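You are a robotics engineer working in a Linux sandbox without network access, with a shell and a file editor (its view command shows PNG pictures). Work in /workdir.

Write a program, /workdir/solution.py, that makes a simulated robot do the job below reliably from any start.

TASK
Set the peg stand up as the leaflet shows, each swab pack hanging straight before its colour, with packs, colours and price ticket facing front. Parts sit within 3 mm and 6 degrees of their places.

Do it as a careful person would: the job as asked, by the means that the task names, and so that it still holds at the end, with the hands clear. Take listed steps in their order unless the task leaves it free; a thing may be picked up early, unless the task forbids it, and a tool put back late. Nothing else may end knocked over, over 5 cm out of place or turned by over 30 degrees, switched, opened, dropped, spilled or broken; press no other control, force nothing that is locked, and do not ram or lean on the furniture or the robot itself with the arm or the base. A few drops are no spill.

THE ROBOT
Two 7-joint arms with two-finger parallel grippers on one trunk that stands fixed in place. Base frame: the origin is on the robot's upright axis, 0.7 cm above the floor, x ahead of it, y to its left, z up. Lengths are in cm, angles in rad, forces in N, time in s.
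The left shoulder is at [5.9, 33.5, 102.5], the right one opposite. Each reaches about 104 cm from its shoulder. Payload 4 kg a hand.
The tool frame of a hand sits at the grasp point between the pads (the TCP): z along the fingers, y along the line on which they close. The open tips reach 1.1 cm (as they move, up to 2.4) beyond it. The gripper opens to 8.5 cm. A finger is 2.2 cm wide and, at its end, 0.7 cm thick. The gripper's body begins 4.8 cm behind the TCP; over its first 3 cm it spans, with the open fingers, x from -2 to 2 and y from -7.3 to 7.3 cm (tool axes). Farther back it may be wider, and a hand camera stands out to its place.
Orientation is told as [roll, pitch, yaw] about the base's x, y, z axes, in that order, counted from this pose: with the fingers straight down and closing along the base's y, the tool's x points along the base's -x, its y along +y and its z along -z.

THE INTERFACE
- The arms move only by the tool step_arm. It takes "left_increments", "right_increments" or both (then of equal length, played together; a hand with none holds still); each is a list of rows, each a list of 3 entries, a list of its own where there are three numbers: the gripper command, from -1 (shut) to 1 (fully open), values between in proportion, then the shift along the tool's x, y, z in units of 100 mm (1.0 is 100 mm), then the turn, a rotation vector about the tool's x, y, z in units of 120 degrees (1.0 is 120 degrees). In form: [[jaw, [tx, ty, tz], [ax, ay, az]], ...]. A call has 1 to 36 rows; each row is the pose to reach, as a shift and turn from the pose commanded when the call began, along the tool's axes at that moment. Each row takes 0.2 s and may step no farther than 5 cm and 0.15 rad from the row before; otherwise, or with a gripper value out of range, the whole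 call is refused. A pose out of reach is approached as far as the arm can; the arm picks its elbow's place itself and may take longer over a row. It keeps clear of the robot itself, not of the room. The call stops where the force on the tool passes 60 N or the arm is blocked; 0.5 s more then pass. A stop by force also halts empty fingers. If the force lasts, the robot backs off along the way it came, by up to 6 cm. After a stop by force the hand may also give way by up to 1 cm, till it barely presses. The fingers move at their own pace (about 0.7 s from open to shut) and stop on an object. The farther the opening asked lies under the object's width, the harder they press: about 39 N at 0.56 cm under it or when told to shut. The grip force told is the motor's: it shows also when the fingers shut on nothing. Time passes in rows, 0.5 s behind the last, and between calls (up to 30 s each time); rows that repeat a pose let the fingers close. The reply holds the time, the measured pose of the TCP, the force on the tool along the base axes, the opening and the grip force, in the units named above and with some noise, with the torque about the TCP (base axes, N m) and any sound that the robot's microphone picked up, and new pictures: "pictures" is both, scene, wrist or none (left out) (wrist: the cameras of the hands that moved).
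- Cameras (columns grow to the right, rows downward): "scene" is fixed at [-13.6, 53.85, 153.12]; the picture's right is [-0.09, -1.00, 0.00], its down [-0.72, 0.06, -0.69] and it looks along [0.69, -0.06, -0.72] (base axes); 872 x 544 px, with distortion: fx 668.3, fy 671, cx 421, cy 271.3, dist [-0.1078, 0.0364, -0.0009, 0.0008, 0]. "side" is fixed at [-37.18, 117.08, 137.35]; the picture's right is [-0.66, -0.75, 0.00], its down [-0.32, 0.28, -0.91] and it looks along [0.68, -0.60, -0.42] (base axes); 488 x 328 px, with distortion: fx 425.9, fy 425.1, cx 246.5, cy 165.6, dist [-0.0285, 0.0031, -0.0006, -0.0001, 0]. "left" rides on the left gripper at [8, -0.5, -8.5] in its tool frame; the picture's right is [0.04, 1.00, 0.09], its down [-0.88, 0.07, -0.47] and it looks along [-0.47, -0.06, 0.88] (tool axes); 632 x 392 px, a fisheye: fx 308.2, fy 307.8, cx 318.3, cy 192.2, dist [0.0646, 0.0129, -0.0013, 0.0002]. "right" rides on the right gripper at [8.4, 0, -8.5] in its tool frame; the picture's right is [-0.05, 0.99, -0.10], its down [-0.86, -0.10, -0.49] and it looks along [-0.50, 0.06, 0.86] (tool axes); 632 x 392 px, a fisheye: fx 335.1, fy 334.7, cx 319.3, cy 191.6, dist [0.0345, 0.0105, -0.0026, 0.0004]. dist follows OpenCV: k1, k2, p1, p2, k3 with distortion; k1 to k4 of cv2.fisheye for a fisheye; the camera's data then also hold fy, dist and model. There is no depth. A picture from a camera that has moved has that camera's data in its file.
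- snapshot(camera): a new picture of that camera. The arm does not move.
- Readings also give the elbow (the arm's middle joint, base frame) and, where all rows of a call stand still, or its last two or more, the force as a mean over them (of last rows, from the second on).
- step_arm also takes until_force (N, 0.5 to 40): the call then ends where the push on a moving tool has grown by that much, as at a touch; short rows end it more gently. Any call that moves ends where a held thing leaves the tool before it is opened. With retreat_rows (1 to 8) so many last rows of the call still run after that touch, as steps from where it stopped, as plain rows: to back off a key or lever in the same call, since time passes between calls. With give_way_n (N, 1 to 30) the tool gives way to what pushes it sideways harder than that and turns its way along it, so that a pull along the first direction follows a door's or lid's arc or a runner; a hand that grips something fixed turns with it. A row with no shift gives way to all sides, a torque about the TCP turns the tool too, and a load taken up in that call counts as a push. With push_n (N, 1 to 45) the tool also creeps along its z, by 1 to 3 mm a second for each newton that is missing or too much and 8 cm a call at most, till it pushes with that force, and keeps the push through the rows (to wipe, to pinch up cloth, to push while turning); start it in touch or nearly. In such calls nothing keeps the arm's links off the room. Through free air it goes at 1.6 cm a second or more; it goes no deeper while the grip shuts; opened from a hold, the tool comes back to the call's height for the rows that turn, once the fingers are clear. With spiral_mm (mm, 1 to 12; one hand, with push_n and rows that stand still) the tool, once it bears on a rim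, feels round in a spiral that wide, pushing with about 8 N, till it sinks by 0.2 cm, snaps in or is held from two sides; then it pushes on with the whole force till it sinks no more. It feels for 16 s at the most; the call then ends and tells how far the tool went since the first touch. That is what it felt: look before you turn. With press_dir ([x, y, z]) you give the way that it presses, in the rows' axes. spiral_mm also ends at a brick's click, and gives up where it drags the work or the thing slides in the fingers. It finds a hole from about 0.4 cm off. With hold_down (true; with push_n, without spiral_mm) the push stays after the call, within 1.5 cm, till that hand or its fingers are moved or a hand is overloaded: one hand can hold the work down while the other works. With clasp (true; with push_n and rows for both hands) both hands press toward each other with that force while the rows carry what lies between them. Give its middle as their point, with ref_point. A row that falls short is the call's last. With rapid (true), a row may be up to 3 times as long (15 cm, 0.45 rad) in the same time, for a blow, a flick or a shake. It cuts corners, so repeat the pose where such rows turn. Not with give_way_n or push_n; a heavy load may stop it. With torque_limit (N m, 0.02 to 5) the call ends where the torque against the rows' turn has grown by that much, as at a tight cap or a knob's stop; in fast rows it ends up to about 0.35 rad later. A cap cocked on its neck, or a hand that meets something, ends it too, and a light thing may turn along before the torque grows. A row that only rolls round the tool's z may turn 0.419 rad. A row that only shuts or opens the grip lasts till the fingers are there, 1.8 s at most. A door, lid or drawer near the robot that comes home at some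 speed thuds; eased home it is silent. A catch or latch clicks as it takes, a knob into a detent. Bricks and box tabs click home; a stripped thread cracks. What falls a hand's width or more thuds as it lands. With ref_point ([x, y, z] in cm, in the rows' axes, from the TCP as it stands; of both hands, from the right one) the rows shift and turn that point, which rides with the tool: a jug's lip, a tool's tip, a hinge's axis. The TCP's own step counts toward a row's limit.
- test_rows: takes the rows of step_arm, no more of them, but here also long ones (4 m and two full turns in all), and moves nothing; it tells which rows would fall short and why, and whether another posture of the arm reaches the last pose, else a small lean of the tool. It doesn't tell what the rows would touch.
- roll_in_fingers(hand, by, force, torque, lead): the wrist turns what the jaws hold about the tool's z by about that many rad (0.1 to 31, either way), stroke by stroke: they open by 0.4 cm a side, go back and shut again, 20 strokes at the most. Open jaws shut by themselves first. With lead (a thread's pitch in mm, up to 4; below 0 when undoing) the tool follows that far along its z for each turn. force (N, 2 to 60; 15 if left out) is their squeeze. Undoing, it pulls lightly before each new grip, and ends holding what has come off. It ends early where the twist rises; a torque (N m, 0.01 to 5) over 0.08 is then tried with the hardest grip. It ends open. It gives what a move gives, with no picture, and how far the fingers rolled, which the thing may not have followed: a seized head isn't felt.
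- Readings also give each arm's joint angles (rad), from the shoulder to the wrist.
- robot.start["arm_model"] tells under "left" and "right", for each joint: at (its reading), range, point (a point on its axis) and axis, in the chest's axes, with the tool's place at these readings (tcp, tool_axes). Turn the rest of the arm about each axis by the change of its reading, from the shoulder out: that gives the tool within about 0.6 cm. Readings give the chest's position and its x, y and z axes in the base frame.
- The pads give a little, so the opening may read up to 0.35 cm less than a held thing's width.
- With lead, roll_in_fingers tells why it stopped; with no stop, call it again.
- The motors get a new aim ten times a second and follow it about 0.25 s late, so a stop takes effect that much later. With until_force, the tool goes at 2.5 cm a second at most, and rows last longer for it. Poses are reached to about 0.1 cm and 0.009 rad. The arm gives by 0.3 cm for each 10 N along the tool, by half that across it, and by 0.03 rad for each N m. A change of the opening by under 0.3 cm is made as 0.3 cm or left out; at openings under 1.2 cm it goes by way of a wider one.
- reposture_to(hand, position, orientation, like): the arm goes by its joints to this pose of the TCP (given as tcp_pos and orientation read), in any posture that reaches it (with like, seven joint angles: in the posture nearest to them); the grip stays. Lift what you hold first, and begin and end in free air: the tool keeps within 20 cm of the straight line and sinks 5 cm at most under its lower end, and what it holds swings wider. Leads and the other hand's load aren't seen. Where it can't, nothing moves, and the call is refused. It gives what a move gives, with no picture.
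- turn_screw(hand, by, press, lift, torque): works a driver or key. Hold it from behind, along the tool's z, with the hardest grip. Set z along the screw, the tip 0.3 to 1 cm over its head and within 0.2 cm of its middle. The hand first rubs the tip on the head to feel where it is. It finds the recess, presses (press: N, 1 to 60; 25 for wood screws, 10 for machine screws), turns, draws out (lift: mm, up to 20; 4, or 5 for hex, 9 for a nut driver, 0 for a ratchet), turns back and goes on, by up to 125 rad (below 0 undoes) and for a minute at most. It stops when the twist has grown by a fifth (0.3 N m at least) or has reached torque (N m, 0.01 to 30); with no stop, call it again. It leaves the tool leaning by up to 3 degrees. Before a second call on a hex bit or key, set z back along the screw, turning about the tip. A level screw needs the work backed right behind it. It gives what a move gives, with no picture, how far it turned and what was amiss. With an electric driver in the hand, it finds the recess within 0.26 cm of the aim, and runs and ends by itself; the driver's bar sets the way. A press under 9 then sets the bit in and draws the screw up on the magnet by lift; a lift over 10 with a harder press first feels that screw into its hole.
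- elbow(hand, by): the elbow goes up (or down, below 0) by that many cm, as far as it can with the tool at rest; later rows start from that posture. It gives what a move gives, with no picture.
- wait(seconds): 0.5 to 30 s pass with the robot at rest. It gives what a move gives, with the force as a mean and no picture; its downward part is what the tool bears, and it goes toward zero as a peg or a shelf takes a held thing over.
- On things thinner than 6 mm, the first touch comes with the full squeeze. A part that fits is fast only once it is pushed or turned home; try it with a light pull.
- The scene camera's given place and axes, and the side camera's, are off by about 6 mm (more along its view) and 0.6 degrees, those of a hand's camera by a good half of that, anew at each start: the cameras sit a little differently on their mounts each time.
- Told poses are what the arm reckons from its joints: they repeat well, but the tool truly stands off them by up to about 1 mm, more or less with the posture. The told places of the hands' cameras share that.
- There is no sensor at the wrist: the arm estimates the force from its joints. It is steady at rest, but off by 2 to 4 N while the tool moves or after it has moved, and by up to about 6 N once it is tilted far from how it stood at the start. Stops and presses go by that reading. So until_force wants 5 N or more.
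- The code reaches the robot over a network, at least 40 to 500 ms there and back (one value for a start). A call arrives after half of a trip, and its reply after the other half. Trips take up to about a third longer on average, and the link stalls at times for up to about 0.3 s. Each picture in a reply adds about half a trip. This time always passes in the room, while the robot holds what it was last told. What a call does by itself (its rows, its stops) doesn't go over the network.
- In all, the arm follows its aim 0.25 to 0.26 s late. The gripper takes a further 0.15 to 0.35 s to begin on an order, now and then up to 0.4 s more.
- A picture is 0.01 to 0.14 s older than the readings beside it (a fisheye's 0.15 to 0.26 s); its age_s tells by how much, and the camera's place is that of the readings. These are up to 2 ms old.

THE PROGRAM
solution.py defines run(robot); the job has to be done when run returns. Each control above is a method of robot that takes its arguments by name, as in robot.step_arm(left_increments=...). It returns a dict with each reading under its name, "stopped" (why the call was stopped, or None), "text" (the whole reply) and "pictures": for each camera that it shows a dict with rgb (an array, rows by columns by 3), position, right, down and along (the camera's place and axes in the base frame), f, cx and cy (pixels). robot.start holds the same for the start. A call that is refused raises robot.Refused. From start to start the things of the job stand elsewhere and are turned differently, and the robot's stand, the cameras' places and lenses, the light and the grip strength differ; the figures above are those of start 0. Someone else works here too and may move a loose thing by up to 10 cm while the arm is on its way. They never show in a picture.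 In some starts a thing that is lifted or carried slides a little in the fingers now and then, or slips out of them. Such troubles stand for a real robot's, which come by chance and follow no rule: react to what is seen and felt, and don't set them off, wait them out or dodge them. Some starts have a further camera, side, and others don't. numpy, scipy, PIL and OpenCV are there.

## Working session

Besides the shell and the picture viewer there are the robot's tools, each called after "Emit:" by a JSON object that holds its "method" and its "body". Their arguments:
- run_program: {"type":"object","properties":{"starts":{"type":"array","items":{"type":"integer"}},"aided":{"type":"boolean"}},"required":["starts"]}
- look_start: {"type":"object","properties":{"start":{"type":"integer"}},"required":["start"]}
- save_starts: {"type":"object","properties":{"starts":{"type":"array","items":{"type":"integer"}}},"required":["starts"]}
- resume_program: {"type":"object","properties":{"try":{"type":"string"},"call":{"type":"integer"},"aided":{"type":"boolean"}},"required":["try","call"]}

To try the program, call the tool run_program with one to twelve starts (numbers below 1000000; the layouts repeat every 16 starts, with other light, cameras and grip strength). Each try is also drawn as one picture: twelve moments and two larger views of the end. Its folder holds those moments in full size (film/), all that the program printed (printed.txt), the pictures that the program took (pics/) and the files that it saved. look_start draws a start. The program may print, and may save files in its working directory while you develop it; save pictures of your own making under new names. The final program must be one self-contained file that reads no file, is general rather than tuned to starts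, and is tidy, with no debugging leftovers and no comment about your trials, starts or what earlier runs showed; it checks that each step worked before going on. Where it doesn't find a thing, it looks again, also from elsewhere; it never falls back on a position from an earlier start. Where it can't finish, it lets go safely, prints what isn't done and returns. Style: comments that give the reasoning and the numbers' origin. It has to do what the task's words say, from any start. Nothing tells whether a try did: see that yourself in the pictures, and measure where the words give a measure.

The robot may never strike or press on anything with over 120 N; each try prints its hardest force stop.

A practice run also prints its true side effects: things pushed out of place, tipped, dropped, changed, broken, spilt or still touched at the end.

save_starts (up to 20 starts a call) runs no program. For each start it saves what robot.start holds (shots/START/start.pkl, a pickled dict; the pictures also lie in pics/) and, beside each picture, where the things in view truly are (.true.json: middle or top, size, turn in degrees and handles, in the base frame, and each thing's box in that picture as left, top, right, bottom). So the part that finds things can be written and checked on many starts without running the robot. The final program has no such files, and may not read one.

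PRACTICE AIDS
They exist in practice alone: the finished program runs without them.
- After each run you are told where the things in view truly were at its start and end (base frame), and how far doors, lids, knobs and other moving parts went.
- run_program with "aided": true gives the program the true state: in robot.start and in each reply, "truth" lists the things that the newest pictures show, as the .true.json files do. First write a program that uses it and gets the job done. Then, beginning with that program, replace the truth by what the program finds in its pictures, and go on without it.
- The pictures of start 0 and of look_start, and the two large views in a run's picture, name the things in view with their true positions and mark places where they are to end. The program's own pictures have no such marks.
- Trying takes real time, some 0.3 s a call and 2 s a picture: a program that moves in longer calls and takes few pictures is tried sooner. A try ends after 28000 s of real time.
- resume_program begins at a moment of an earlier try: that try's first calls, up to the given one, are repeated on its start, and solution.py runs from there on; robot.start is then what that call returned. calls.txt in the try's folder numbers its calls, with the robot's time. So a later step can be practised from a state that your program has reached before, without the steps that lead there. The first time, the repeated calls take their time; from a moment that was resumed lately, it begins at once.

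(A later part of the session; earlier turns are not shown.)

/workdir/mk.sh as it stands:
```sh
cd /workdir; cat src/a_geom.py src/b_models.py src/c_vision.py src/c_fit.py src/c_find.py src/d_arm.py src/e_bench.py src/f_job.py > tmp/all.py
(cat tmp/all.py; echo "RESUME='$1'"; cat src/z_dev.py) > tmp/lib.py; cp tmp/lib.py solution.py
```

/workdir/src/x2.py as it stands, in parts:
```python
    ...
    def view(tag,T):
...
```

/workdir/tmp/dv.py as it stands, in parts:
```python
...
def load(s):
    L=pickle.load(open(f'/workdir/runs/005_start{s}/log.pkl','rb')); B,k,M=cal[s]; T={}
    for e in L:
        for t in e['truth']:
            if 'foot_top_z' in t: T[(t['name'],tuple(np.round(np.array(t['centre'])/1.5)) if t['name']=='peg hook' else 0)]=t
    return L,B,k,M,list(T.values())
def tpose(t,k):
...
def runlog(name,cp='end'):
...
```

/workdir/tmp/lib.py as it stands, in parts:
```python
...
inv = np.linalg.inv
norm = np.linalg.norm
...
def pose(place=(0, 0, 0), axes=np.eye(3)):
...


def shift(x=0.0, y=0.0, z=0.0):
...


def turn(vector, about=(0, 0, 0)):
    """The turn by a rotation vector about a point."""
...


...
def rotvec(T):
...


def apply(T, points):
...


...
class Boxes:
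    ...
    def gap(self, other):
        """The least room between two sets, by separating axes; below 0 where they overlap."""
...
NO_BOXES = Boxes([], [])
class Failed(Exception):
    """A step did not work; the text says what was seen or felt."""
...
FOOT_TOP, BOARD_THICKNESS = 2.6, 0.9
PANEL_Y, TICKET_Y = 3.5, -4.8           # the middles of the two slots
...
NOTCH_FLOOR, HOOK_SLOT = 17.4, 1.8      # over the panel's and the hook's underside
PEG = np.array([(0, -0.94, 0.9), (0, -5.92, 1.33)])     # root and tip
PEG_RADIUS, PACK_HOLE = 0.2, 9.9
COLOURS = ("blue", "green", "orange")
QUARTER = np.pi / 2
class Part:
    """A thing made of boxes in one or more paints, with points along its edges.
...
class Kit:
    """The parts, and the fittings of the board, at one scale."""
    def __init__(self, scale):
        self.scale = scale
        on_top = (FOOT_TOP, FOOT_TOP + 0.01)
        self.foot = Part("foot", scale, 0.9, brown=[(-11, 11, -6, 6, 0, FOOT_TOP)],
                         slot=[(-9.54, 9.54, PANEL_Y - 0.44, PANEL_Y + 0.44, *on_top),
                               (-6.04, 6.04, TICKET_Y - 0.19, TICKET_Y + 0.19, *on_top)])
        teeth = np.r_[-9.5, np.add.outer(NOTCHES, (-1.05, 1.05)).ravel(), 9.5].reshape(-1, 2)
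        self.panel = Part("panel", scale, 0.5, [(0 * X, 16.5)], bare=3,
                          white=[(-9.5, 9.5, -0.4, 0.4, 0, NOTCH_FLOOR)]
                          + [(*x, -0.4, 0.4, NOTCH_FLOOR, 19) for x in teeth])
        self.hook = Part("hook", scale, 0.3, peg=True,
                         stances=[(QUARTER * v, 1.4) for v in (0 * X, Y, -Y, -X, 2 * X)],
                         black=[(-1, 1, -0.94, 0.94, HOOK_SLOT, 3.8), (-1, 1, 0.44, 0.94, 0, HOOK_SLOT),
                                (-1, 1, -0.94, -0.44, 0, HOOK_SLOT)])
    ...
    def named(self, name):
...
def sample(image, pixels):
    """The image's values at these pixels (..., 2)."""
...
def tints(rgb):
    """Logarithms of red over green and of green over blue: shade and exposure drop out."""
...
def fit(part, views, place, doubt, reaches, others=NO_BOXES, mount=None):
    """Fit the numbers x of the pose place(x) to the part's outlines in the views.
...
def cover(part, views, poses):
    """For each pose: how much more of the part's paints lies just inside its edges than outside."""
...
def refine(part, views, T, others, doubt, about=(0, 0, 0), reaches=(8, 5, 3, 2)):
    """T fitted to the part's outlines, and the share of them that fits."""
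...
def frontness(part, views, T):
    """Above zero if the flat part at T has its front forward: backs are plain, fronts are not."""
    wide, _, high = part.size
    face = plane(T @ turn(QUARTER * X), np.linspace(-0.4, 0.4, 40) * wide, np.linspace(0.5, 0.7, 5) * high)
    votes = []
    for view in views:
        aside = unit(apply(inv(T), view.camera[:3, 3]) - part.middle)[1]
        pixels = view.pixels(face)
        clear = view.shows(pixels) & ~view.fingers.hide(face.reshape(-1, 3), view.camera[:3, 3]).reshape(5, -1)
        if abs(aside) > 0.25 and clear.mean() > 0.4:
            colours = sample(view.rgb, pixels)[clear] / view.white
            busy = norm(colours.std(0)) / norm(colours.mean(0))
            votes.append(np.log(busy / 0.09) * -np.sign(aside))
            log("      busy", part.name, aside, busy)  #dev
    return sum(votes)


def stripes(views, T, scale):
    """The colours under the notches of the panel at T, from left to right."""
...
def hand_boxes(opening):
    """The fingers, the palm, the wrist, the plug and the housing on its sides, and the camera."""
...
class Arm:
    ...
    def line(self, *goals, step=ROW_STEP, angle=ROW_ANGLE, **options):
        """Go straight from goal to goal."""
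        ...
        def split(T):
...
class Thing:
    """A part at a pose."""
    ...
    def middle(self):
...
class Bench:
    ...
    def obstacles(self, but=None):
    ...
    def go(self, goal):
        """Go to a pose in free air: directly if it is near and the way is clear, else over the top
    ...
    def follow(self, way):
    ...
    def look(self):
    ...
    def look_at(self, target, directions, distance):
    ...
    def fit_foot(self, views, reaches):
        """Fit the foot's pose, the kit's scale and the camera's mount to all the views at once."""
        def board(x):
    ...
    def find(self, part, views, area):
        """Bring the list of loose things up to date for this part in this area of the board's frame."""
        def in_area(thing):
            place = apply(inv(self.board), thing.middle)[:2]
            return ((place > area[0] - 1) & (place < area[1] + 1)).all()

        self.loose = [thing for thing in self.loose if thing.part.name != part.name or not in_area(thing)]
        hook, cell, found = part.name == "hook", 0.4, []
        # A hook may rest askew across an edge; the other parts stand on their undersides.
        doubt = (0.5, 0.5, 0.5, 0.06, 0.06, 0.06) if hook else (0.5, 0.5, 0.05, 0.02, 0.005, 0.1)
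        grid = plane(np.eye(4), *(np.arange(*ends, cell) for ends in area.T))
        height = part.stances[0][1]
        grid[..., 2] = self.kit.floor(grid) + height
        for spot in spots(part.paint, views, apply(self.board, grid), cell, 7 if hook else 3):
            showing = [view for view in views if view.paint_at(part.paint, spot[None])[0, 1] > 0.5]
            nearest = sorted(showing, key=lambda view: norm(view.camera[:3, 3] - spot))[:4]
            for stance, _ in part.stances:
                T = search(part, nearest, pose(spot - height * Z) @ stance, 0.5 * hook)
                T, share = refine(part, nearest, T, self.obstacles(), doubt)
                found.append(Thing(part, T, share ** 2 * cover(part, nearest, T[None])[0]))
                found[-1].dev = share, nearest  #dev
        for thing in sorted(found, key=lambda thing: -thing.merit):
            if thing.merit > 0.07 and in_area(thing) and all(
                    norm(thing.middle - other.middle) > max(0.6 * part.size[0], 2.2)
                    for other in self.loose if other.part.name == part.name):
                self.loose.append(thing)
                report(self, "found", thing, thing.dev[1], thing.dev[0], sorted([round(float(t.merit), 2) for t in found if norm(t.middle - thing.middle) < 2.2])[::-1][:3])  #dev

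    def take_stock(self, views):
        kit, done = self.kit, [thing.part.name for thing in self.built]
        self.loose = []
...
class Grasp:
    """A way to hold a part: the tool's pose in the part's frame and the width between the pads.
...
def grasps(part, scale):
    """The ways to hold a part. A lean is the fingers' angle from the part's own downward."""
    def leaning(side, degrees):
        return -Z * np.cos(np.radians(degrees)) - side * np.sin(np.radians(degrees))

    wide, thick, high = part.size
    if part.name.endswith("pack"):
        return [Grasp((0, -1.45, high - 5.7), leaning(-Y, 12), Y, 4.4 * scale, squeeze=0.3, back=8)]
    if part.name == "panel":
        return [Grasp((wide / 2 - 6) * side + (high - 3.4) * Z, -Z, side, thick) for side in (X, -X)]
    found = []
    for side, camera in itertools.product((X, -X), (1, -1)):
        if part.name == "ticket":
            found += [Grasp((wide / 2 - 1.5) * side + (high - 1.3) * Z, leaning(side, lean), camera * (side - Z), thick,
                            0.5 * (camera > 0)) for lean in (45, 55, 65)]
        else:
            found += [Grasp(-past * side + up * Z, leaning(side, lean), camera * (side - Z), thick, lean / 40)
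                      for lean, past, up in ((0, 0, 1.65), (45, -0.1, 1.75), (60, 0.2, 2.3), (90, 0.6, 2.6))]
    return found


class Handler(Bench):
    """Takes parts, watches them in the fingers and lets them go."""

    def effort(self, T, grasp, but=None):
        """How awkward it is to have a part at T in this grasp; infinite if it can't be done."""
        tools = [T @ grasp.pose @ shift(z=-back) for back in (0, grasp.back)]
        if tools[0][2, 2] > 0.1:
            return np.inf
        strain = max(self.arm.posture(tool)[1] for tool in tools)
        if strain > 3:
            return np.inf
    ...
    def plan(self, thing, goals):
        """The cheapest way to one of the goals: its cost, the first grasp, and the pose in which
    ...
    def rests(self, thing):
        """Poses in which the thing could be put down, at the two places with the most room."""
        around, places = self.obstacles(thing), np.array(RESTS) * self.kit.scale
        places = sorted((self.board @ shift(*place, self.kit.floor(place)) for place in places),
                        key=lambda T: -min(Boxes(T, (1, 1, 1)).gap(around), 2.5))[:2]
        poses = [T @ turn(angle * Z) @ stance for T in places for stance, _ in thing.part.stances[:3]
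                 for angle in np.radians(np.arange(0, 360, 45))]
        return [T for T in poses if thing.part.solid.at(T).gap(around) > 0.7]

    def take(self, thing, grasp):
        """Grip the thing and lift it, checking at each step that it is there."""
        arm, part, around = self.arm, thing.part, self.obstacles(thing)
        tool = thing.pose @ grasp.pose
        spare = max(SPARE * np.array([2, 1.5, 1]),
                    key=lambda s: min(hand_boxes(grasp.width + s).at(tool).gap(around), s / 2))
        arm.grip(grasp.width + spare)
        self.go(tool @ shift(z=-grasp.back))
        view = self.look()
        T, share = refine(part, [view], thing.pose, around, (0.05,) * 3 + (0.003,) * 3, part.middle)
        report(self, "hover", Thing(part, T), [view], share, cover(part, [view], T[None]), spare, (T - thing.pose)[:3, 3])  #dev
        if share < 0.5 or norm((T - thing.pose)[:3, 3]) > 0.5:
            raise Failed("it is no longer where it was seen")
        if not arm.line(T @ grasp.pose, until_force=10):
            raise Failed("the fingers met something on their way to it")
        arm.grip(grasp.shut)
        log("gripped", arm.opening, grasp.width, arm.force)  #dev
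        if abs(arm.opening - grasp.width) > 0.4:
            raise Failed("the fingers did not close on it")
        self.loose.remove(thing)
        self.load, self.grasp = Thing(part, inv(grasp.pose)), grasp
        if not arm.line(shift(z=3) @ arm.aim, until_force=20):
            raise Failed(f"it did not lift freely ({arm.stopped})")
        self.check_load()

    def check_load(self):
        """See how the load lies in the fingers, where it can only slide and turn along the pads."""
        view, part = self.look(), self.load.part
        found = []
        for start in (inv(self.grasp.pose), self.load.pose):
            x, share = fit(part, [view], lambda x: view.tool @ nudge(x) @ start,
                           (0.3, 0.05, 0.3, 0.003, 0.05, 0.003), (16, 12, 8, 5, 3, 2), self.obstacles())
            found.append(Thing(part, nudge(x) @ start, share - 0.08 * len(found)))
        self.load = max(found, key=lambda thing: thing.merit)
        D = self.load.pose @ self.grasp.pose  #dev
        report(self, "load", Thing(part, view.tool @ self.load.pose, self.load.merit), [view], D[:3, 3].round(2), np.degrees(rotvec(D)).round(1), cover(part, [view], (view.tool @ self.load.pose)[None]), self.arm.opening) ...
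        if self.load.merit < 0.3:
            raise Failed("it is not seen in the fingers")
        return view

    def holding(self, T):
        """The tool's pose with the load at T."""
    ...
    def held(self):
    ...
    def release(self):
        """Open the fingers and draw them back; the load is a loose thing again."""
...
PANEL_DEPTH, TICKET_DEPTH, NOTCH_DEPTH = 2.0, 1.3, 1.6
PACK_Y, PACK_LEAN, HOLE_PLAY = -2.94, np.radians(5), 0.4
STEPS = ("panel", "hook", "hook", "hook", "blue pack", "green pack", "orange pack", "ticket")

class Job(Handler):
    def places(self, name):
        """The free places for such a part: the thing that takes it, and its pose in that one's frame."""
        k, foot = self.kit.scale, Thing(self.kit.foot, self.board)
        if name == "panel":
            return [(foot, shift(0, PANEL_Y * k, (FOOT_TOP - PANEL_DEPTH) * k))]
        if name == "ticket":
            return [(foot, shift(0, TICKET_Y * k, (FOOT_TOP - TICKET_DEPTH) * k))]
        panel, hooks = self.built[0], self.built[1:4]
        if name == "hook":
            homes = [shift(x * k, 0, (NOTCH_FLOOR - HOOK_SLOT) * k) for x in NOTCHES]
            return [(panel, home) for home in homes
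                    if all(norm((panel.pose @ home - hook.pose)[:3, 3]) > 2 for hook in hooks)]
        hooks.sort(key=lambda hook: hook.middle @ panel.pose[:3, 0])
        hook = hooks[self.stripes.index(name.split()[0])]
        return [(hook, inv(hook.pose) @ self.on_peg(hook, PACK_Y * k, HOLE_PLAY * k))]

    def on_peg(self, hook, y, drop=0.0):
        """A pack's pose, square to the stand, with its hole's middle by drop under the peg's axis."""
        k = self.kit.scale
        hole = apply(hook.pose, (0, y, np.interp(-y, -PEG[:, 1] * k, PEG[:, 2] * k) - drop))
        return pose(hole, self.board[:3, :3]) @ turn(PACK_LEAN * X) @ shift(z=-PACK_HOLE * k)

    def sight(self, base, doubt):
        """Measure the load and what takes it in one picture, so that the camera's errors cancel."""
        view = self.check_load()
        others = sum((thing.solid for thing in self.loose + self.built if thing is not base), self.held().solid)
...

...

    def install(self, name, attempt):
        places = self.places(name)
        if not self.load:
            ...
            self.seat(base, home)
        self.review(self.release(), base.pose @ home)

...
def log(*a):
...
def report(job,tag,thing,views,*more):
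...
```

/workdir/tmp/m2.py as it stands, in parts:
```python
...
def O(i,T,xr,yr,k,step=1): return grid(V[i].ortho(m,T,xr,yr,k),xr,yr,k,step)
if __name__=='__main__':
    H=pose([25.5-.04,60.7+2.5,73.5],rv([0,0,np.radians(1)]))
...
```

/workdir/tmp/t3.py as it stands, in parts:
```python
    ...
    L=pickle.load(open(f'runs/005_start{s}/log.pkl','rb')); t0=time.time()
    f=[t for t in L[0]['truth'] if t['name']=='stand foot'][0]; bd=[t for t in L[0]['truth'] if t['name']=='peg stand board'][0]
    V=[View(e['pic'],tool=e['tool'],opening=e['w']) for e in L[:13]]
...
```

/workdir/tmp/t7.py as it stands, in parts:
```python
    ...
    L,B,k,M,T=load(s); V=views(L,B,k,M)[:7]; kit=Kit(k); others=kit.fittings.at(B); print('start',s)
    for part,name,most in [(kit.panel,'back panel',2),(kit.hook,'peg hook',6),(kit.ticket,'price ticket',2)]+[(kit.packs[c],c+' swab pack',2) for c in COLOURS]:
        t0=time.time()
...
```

```bash
cd /workdir && cat > tmp/t15.py <<'E'
from dv import *
import lib,json,glob
lib.log=lambda *a:None
def ktrue(s):
    T=[t for f in glob.glob(f'/workdir/shots/{s}/pics/*.true.json') for t in json.load(open(f))['things']]
    return [t['size'][0]/74 for t in T if t['name']=='peg stand board'][0]
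R=[(r,ktrue(r.split('start')[1]),runlog(r,'board')) for r in ('012_start9','012_start0','008_start5')]
K0=lib.Kit
for ins,cl,top in ((0,.04,0),(0,.05,0),(.03,.05,0),(.05,.05,0),(.07,.05,0),(.04,.03,0),(.03,.05,.03),(.05,.05,.05),(.05,.0,.0)):
    class K(K0):
        def __init__(s,k):
            K0.__init__(s,k); t=(2.6-top,2.61)
            s.foot=Part("foot",k,.9,brown=[(-11+ins,11-ins,-6+ins,6-ins,0,2.6-top)],slot=[(-9.5-cl,9.5+cl,3.1-cl,3.9+cl,2.6,2.61),(-6-cl,6+cl,-4.95-cl,-4.65+cl,2.6,2.61)])
    lib.Kit=K; out=[]
    for r,kt,(st,L) in R:
        J=Job.__new__(Job); J.board=st['board']; J.kit=K(st['k']); J.loose=[Thing(J.kit.named(t[0]),t[1]) for t in st['loose']]
        V=[e['v'] for e in L[:11]]; sh=J.fit_foot(V,(14,9,6,4,3,2,2)); t=[t for t in L[8]['truth'] if 'foot' in t['name']][0]
        out.append('dk %+.4f mz %.2f b %.2f dz %.2f sh %.3f |'%(J.kit.scale-kt,J.mount[2,3],fit.bias,(apply(J.board,(0,0,1.3*kt))-t['centre'])[2],sh))
    print(ins,cl,top,*out)
E
cd tmp; python3 t15.py
```

```text
0 0.04 0 dk -0.0071 mz 0.51 b -0.08 dz 0.12 sh 0.845 | dk -0.0061 mz 0.81 b -0.07 dz -0.03 sh 0.851 | dk -0.0035 mz -0.27 b -0.34 dz -0.04 sh 0.843 |
0 0.05 0 dk -0.0071 mz 0.51 b -0.08 dz 0.12 sh 0.842 | dk -0.0061 mz 0.81 b -0.07 dz -0.03 sh 0.851 | dk -0.0035 mz -0.27 b -0.34 dz -0.04 sh 0.843 |
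0.03 0.05 0 dk -0.0053 mz 0.54 b 0.01 dz 0.10 sh 0.833 | dk -0.0043 mz 0.84 b 0.04 dz -0.04 sh 0.854 | dk -0.0014 mz -0.26 b -0.22 dz -0.04 sh 0.840 |
0.05 0.05 0 dk -0.0037 mz 0.56 b 0.04 dz 0.09 sh 0.827 | dk -0.0031 mz 0.85 b 0.11 dz -0.04 sh 0.853 | dk +0.0000 mz -0.25 b -0.15 dz -0.05 sh 0.836 |
0.07 0.05 0 dk -0.0023 mz 0.57 b 0.08 dz 0.09 sh 0.824 | dk -0.0011 mz 0.87 b 0.14 dz -0.05 sh 0.858 | dk +0.0014 mz -0.25 b -0.09 dz -0.05 sh 0.839 |
0.04 0.03 0 dk -0.0045 mz 0.55 b 0.03 dz 0.09 sh 0.831 | dk -0.0038 mz 0.83 b 0.08 dz -0.03 sh 0.855 | dk -0.0008 mz -0.25 b -0.18 dz -0.05 sh 0.840 |
0.03 0.05 0.03 dk -0.0050 mz 0.54 b 0.02 dz 0.13 sh 0.836 | dk -0.0042 mz 0.83 b 0.06 dz -0.02 sh 0.855 | dk -0.0012 mz -0.27 b -0.21 dz -0.01 sh 0.849 |
0.05 0.05 0.05 dk -0.0035 mz 0.55 b 0.08 dz 0.14 sh 0.832 | dk -0.0027 mz 0.85 b 0.13 dz -0.01 sh 0.855 | dk +0.0004 mz -0.27 b -0.13 dz -0.00 sh 0.849 |
0.05 0.0 0.0 dk -0.0037 mz 0.56 b 0.05 dz 0.09 sh 0.826 | dk -0.0032 mz 0.84 b 0.12 dz -0.04 sh 0.855 | dk -0.0000 mz -0.25 b -0.15 dz -0.05 sh 0.837 |
```

```bash
cd /workdir && python3 - <<'E'
def sub(f,*pairs):
    s=open(f).read()
    for a,b in pairs:
        assert s.count(a)==1,(f,a,s.count(a)); s=s.replace(a,b)
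    open(f,'w').write(s)
open('tmp/sub.py','w').write('''def sub(f,*pairs):
    f='/workdir/src/'+f; s=open(f).read()
    for a,b in pairs:
        assert s.count(a)==1,(f,a,s.count(a)); s=s.replace(a,b)
    open(f,'w').write(s)
def span(f,a,b,new):
    f='/workdir/src/'+f; s=open(f).read(); assert s.count(a)==1,(a,s.count(a)); i=s.index(a); j=s.index(b,i+1) if b else len(s)
    open(f,'w').write(s[:i]+new+s[j:])
''')
import sys; sys.path.insert(0,'tmp'); from sub import *
sub('b_models.py',("brown=[(-11, 11, -6, 6, 0, FOOT_TOP)]","brown=[(-10.93, 10.93, -5.93, 5.93, 0, FOOT_TOP)]"),
 ("(-9.54, 9.54, PANEL_Y - 0.44, PANEL_Y + 0.44","(-9.55, 9.55, PANEL_Y - 0.45, PANEL_Y + 0.45"),("(-6.04, 6.04, TICKET_Y - 0.19, TICKET_Y + 0.19","(-6.05, 6.05, TICKET_Y - 0.2, TICKET_Y + 0.2"))
sub('c_find.py',("np.linspace(-0.4, 0.4, 40) * wide, np.linspace(0.5, 0.7, 5)","np.linspace(-0.35, 0.35, 40) * wide, np.linspace(0.55, 0.68, 5)"),
 ("""            colours = sample(view.rgb, pixels)[clear] / view.white
            busy = norm(colours.std(0)) / norm(colours.mean(0))
            votes.append(np.log(busy / 0.09)""","""            busy = tints(sample(view.rgb, pixels)[clear])[:, 0].std()
            votes.append(np.log(busy / 0.05)"""))
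span('f_job.py','''            found += [Grasp(-past * side''','''

class Handler''','''            found += [Grasp(-past * side + up * scale * Z, leaning(side, lean), camera * (side - Z), thick, cost)
                      for lean, past, up, cost in ((0, 0, 1.7, 0), (0, 0, 2.9, 1.5), (45, -0.15, 1.8, 1),
                                                   (60, 0.15, 2.35, 1.5), (90, 0.55, 2.7, 2))]
    if part.name == "hook":
        found += [Grasp((0, y, up * scale), leaning(-Y, lean), camera * np.cross(X, leaning(-Y, lean)), wide, 1)
                  for lean, y, up in ((0, -0.5, 1.7), (45, -0.2, 1.9), (135, -0.2, 1.9)) for camera in (1, -1)]
    return found
''')
sub('f_job.py',("stances[:3]","stances[:4]"),("if share < 0.5 or norm((T - thing.pose)[:3, 3]) > 0.5:","if share < 0.3 or cover(part, [view], T[None])[0] < 0.15:"),
 ("(0.3, 0.05, 0.3, 0.003, 0.05, 0.003)","(0.2, 0.05, 0.2, 0.003, 0.05, 0.003)"),
 ("""        self.loose.append(thing)
        self.follow([self.arm.aim @ shift(z=-self.grasp.back)])
""","""        self.loose.append(thing)
        thing.part.name == "panel" and self.look()  #dev
        self.follow([self.arm.aim @ shift(z=-self.grasp.back)])
        thing.part.name == "panel" and self.look()  #dev
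"""))
span('f_job.py','''    def sight(self''','''    def install''','''    def measure(self, base, views):
        """Bring up to date the pose of the thing that takes a part.

        The foot shifts a little between its stops. The panel rocks in its slot with all that it
        bears, so the fit starts from several leans.
        """
        others = sum((thing.solid for thing in self.loose + self.built if thing is not base),
                     self.held().solid if self.load else NO_BOXES)
        starts, doubt = [base.pose], (0.1, 0.1, 0.01, 1e-4, 1e-4, 0.003)
        if base in self.built:
            panel, (along, back) = self.built[0].pose, self.board[:3, :2].T
            pivot, top = apply(panel, PANEL_DEPTH / 2 * Z), 2 * base.part.middle
            starts = [turn((lean + panel[:3, 2] @ back) * along, pivot) @ base.pose
                      for lean in np.linspace(-ROCKING, ROCKING, 7)]
            doubt = ((0.02, 0.05, 0.02, 0.01, 1e-4, 0.003) if base is self.built[0]
                     else (0.1, 0.2, 0.03, 0.005, 0.003, 0.02))
        T, share = max((refine(base.part, views, T, others, doubt) for T in starts), key=lambda fitted: fitted[1])
        report(self, "base", Thing(base.part, T), views, share)  #dev
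        if share > 0.4:
            if base in self.built:
                sway = (apply(base.pose, top) - apply(T, top)) @ back / (apply(T, top) - pivot)[2]
                for thing in self.built:
                    thing.pose = turn(sway * along, pivot) @ thing.pose
            base.pose = T

    def seat(self, base, home):
        """Lower the load into its slot or notch, one corner first."""
        arm, part, k = self.arm, self.load.part, self.kit.scale
        hook = part.name == "hook"
        depth, rise, press = {"panel": (PANEL_DEPTH * k, 1.4, 0.3), "hook": (NOTCH_DEPTH * k, 0.6, 0.2),
                              "ticket": (TICKET_DEPTH * k, 1.5, 0.8)}[part.name]
        legs = HOOK_SLOT * k * hook
        side = np.sign(apply(self.grasp.pose, (2, 0, -10))[0]) * (-1 if hook else 1)
        corner, inset = np.array([side * part.size[0] / 2, 0, legs]), 0.45 * rise

        def at(x, y, z, tilt=1):
            """The tool's pose with the leading corner so far from its corner of the opening."""
            return self.holding(base.pose @ home @ shift(side * x, y, depth + z)
                                @ turn(tilt * side * rise / part.size[0] * Y, corner))

        def corners():
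            """How far the two lower corners are from their places."""
            both = np.array([corner, corner * (-1, 1, 1)])
            return apply(inv(base.pose @ home) @ self.held().pose, both) - both

        def now(tag, *more):  #dev
            log(tag, *more, ((corners()[0] - depth * Z) * (side, 1, 1)).round(2), round(corners()[1, 2] - depth, 2), (arm.force @ self.board[:3, :3]).round(1))  #dev

        self.go(at(-inset, -3, legs + 2.5))
        self.check_load()
        for y in (0, 0.06, -0.06, 0, 0.12, -0.12, 0.18, -0.18, 0.24, -0.24):
            self.follow([at(-inset, 0, legs + 0.8)])
            self.measure(base, [self.check_load()])
            self.follow([at(-inset, y, legs + 0.5)])
            if not arm.line(at(-inset, y, -rise / 2), step=0.2, until_force=6):
                now("blocked", y)  #dev
                continue
            now("entered", y)  #dev
            wall = 0
            if not arm.line(at(press, y, -rise / 2), step=0.12, until_force=6):
                wall = side * corners()[0, 0]
            now("slid", wall)  #dev
            arm.line(at(wall + min(press, 0.25), y, -0.6 * rise, 0), step=0.15, angle=0.04)
            now("upright")  #dev
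            y -= 0.06 * (part.name == "panel")
            arm.line(at(wall, y, -0.9 * depth, 0), at(wall, y, -depth - 0.6, 0), step=0.2, until_force=8)
            now("home")  #dev
            self.check_load()
            now("seen")  #dev
            if corners()[:, 2].max() < 0.5:
                return
            self.follow([shift(z=depth + legs + 0.5 - corners()[:, 2].min()) @ arm.aim])
        raise Failed("it did not go in")

    def hang(self, hook):
        """Thread the pack's hole onto the peg and lower it till the peg all but bears it."""
        arm, k = self.arm, self.kit.scale
        tip = PEG[1, 1] * k

        def at(y, drop):
            return self.holding(self.on_peg(hook, y, drop))

        self.go(at(tip - 3.5, 0))
        self.check_load()
        self.follow([at(tip - 2.2, 0)])
        self.measure(hook, [self.check_load()])
        for drop in (0, 0.3, -0.3):
            self.follow([at(tip - 0.8, drop)])
            self.measure(hook, [self.check_load()])
            before = self.load.pose
            went = arm.line(at(tip - 0.4, drop), at(PACK_Y * k, drop), step=0.3, angle=0.04, until_force=6)
            log("thread", went, arm.force @ self.board[:3, :3])  #dev
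            self.measure(hook, [self.check_load()])
            if went and norm(rotvec(inv(before) @ self.load.pose)) < 0.12:
                arm.line(at(PACK_Y * k, drop + HOLE_PLAY * k), step=0.2, angle=0.04)
                log("lowered", arm.force @ self.board[:3, :3])  #dev
                return
        raise Failed("its hole did not go over the peg")

    def review(self, thing, base, home):
        """Look at a thing that was just placed; if it is at home, it belongs to the stand."""
        part = thing.part
        anchor = PACK_HOLE * self.kit.scale * Z * part.name.endswith("pack")
        target = apply(thing.pose, 0.8 * part.size[2] * Z)
        views = self.look_at(target, [self.board[:3, :3] @ (x, -0.5, 1) for x in (0.45, -0.45)], 18)
        self.measure(base, views)
        thing.pose, share = max((refine(part, views, base.pose @ home @ turn(lean * X, anchor), self.obstacles(thing),
                                        (0.2, 0.3, 0.3, 0.05, 0.04, 0.05), anchor, (12, 8, 5, 3, 2))
                                 for lean in (-ROCKING, 0, ROCKING)), key=lambda fitted: fitted[1])
        off = inv(base.pose @ home) @ thing.pose
        report(self, "review", thing, views, share, (apply(off, anchor) - anchor).round(2), np.degrees(rotvec(off)).round(1), "front", part.name == "hook" or frontness(part, views, thing.pose))  #dev
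        if share < 0.4 or norm(apply(off, anchor) - anchor) > 0.5 or abs(rotvec(off)).max() > 0.11:
            raise Failed("it is not in its place")
        self.loose.remove(thing)
        self.built.append(thing)
        if part.name == "panel":
            self.stripes = stripes(views, thing.pose, self.kit.scale)
            log(self.stripes)  #dev

''')
sub('f_job.py',("self.review(self.release(), base.pose @ home)","self.review(self.release(), base, home)"),
 ("STEPS = (","ROCKING = 0.05\nSTEPS = ("),
 ("return [(hook, inv(hook.pose) @ self.on_peg(hook, PACK_Y * k, HOLE_PLAY * k))]","return [(hook, self.on_peg(PACK_Y * k, HOLE_PLAY * k))]"),
 ("            return self.holding(self.on_peg(hook, y, drop))\n","""            T = hook.pose @ self.on_peg(y, drop)
            return self.holding(turn(rotvec(self.board @ inv(hook.pose)), apply(T, PACK_HOLE * k * Z)) @ T)
"""))
span('f_job.py','''    def on_peg(''','''    def measure''','''    def on_peg(self, y, drop):
        """A hanging pack's pose in the hook's frame, with its hole by drop under the peg's axis."""
        k = self.kit.scale
        height = np.interp(-y, -PEG[:, 1] * k, PEG[:, 2] * k) - drop
        return shift(0, y, height) @ turn(PACK_LEAN * X) @ shift(z=-PACK_HOLE * k)

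''')
E
sh mk.sh; cat > tmp/t16.py <<'E'
from dv import *
import lib,json,glob
_l=lib.log; lib.log=lambda *a:None
class R: pass
def job(s):
    T={}
    for f in glob.glob(f'/workdir/shots/{s}/pics/*.true.json'):
        for t in json.load(open(f))['things']: T[(t['name'],tuple(t['centre']))]=t
    T=list(T.values()); r=R(); r.start=pickle.load(open(f'/workdir/shots/{s}/start.pkl','rb')); J=Job(r)
    k=[t for t in T if t['name']=='back panel'][0]['size'][0]/19; J.kit=K=Kit(k); f=[t for t in T if t['name']=='stand foot']
    J.board=tpose(f[0],k) if f else tpose([t for t in T if t['name'].startswith('green')][0],k)@shift(-30.5*k,-.2*k)
    for t in T:
        n={'back panel':'panel','peg hook':'hook','price ticket':'ticket'}.get(t['name'],t['name'].replace(' swab','') if 'pack' in t['name'] else None)
        if not n: continue
        P=tpose(t,k)
        if t['tilt']>45:
            P=pose(t['centre'])@turn(np.random.default_rng(s).uniform(0,6.28)*Z)@turn(QUARTER*Y)@shift(0,2.5*k,-1.9*k)
        J.loose.append(Thing(K.named(n),P))
    J.stripes=COLOURS; return J
if __name__=='__main__':
  for s in range(16):
    J=job(s); out=[]
    for name in STEPS:
        th=sorted([t for t in J.loose if t.part.name==name],key=lambda t:(t.pose[2,2]>.7,round(t.middle[0])))[0]
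        P=J.places(name); G=[b.pose@h for b,h in P]; t0=time.time(); c,g,rest=J.plan(th,G)
        i=[np.allclose(g.pose,o.pose) for o in grasps(th.part,J.kit.scale)].index(True)
        out.append('%s%s %.1f g%d%s'%(name[:2],'L' if th.pose[2,2]<.7 else '',c,i,' REST %.0fs'%(time.time()-t0) if rest is not None else ''))
        T=min(G,key=lambda T:J.effort(T,g,th))
        if name=='ticket':
            hb=hand_boxes(g.width+1); st=sum((t.solid for t in J.built),NO_BOXES)
            out.append(np.array([hb.at(T@shift(x,0,z)@g.pose).gap(st) for x,z in ((0,0),(-.7,.7),(-.7,2.2))]))
            if s in(0,9): print([[round(float(v),1) for v in (J.effort(th.pose,o,th),J.effort(T,o,th),hb.at(T@shift(-.7,0,2.2)@turn(.12*Y*np.sign(o.pose[0,3]),(6,0,0))@o.pose).gap(st))] for o in grasps(th.part,J.kit.scale)])
        J.loose.remove(th); th.pose=T; J.built.append(th)
    print(s,*out,sep=' | ')
E
cd tmp; python3 t16.py
```

```text
[[0.6, inf, -0.4], [0.8, inf, 0.2], [inf, inf, 0.6], [1.1, inf, -0.4], [1.2, 4.1, 0.2], [1.4, inf, 0.6], [inf, inf, 0.6], [inf, inf, 1.1], [inf, inf, 1.5], [inf, inf, 0.6], [inf, 2.8, 1.1], [inf, 2.0, 1.5]]
0 | pa 0.3 g0 | ho 2.8 g1 | ho 1.7 g0 | ho 0.9 g0 | bl 0.6 g0 | gr 1.2 g0 | or 1.2 g0 | ti 5.4 g4 | [ 0.19 -0.32 -0.42]
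1 | pa 0.3 g0 | ho 1.0 g0 | ho 0.8 g0 | ho 1.0 g5 | bl 0.6 g0 | gr 1.2 g0 | or 1.3 g0 | ti 4.6 g4 | [ 0.15 -0.36 -0.45]
2 | pa 0.3 g0 | hoL 3.2 g12 | ho 1.8 g0 | ho 1.0 g0 | bl 0.7 g0 | gr 1.3 g0 | or 1.4 g0 | ti 4.8 g4 | [ 0.14 -0.37 -0.46]
3 | pa 0.3 g0 | ho 0.9 g5 | ho 0.6 g0 | ho 0.6 g0 | bl 0.7 g0 | gr 1.8 g0 | or 1.8 g0 | ti 6.5 g0 REST 0s | [-0.6  -1.14 -1.23]
4 | pa 0.3 g0 | ho 1.2 g0 | ho 0.8 g0 | ho 1.1 g5 | bl 0.5 g0 | gr 1.1 g0 | or 1.1 g0 | ti 4.0 g4 | [ 0.19 -0.31 -0.41]
5 | pa 0.3 g0 | hoL inf g0 | ho 0.8 g0 | ho 0.9 g5 | bl 0.7 g0 | gr 1.7 g0 | or 1.8 g0 | ti 6.5 g0 REST 0s | [-0.6  -1.14 -1.23]
6 | pa 0.3 g0 | hoL 4.0 g13 | hoL 8.6 g14 REST 2s | ho 0.8 g5 | bl 0.6 g0 | gr 1.5 g0 | or 1.5 g0 | ti 6.1 g0 REST 0s | [-0.57 -1.11 -1.2 ]
7 | pa 0.3 g0 | hoL inf g0 | ho 3.2 g5 | ho 3.4 g1 | bl 1.0 g0 | gr 1.5 g0 | or 1.5 g0 | ti 5.0 g4 | [ 0.12 -0.38 -0.48]
8 | pa 0.3 g0 | ho 1.9 g0 | ho 1.5 g0 | ho 1.5 g5 | bl 1.1 g0 | gr 1.9 g0 | or 1.9 g0 | ti 6.6 g0 REST 0s | [-0.6  -1.14 -1.23]
[[0.7, inf, -0.5], [0.9, inf, 0.1], [inf, inf, 0.5], [1.2, inf, -0.5], [1.3, inf, 0.1], [1.6, 3.7, 0.5], [inf, inf, 0.5], [inf, inf, 1.0], [inf, inf, 1.4], [inf, inf, 0.5], [inf, inf, 1.0], [inf, 2.2, 1.4]]
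9 | pa 0.3 g0 | ho 1.0 g5 | ho 2.2 g5 | ho 0.9 g5 | bl 0.8 g0 | gr 1.5 g0 | or 1.5 g0 | ti 5.3 g5 | [0.64 0.16 0.06]
10 | pa 0.3 g0 | ho 0.9 g5 | ho 1.8 g0 | ho 0.9 g5 | bl 1.2 g0 | gr 1.8 g0 | or 1.7 g0 | ti 4.7 g5 | [0.61 0.14 0.04]
11 | pa 0.3 g0 | ho 1.5 g0 | ho 0.8 g5 | ho 1.5 g0 | bl 0.9 g0 | gr 1.3 g0 | or 1.2 g0 | ti 3.8 g4 | [ 0.17 -0.34 -0.44]
12 | pa 0.3 g0 | hoL 3.4 g12 | ho 1.2 g5 | ho 1.2 g0 | bl 0.7 g0 | gr 1.6 g0 | or 1.6 g0 | ti 6.3 g0 REST 0s | [-0.58 -1.12 -1.21]
13 | pa 0.3 g0 | ho 0.8 g5 | ho 3.1 g6 | ho 0.9 g5 | bl 1.1 g0 | gr 1.9 g0 | or 1.8 g0 | ti 4.8 g5 | [0.6  0.13 0.02]
14 | pa 0.3 g0 | hoL inf g0 | hoL inf g0 | ho 2.1 g5 | bl 1.1 g0 | gr 1.6 g0 | or 1.5 g0 | ti 4.7 g5 | [0.65 0.17 0.07]
15 | pa 0.3 g0 | ho 2.3 g0 | ho 1.9 g0 | ho 1.6 g0 | bl 1.1 g0 | gr 1.7 g0 | or 1.6 g0 | ti 4.5 g5 | [0.64 0.16 0.06]
```

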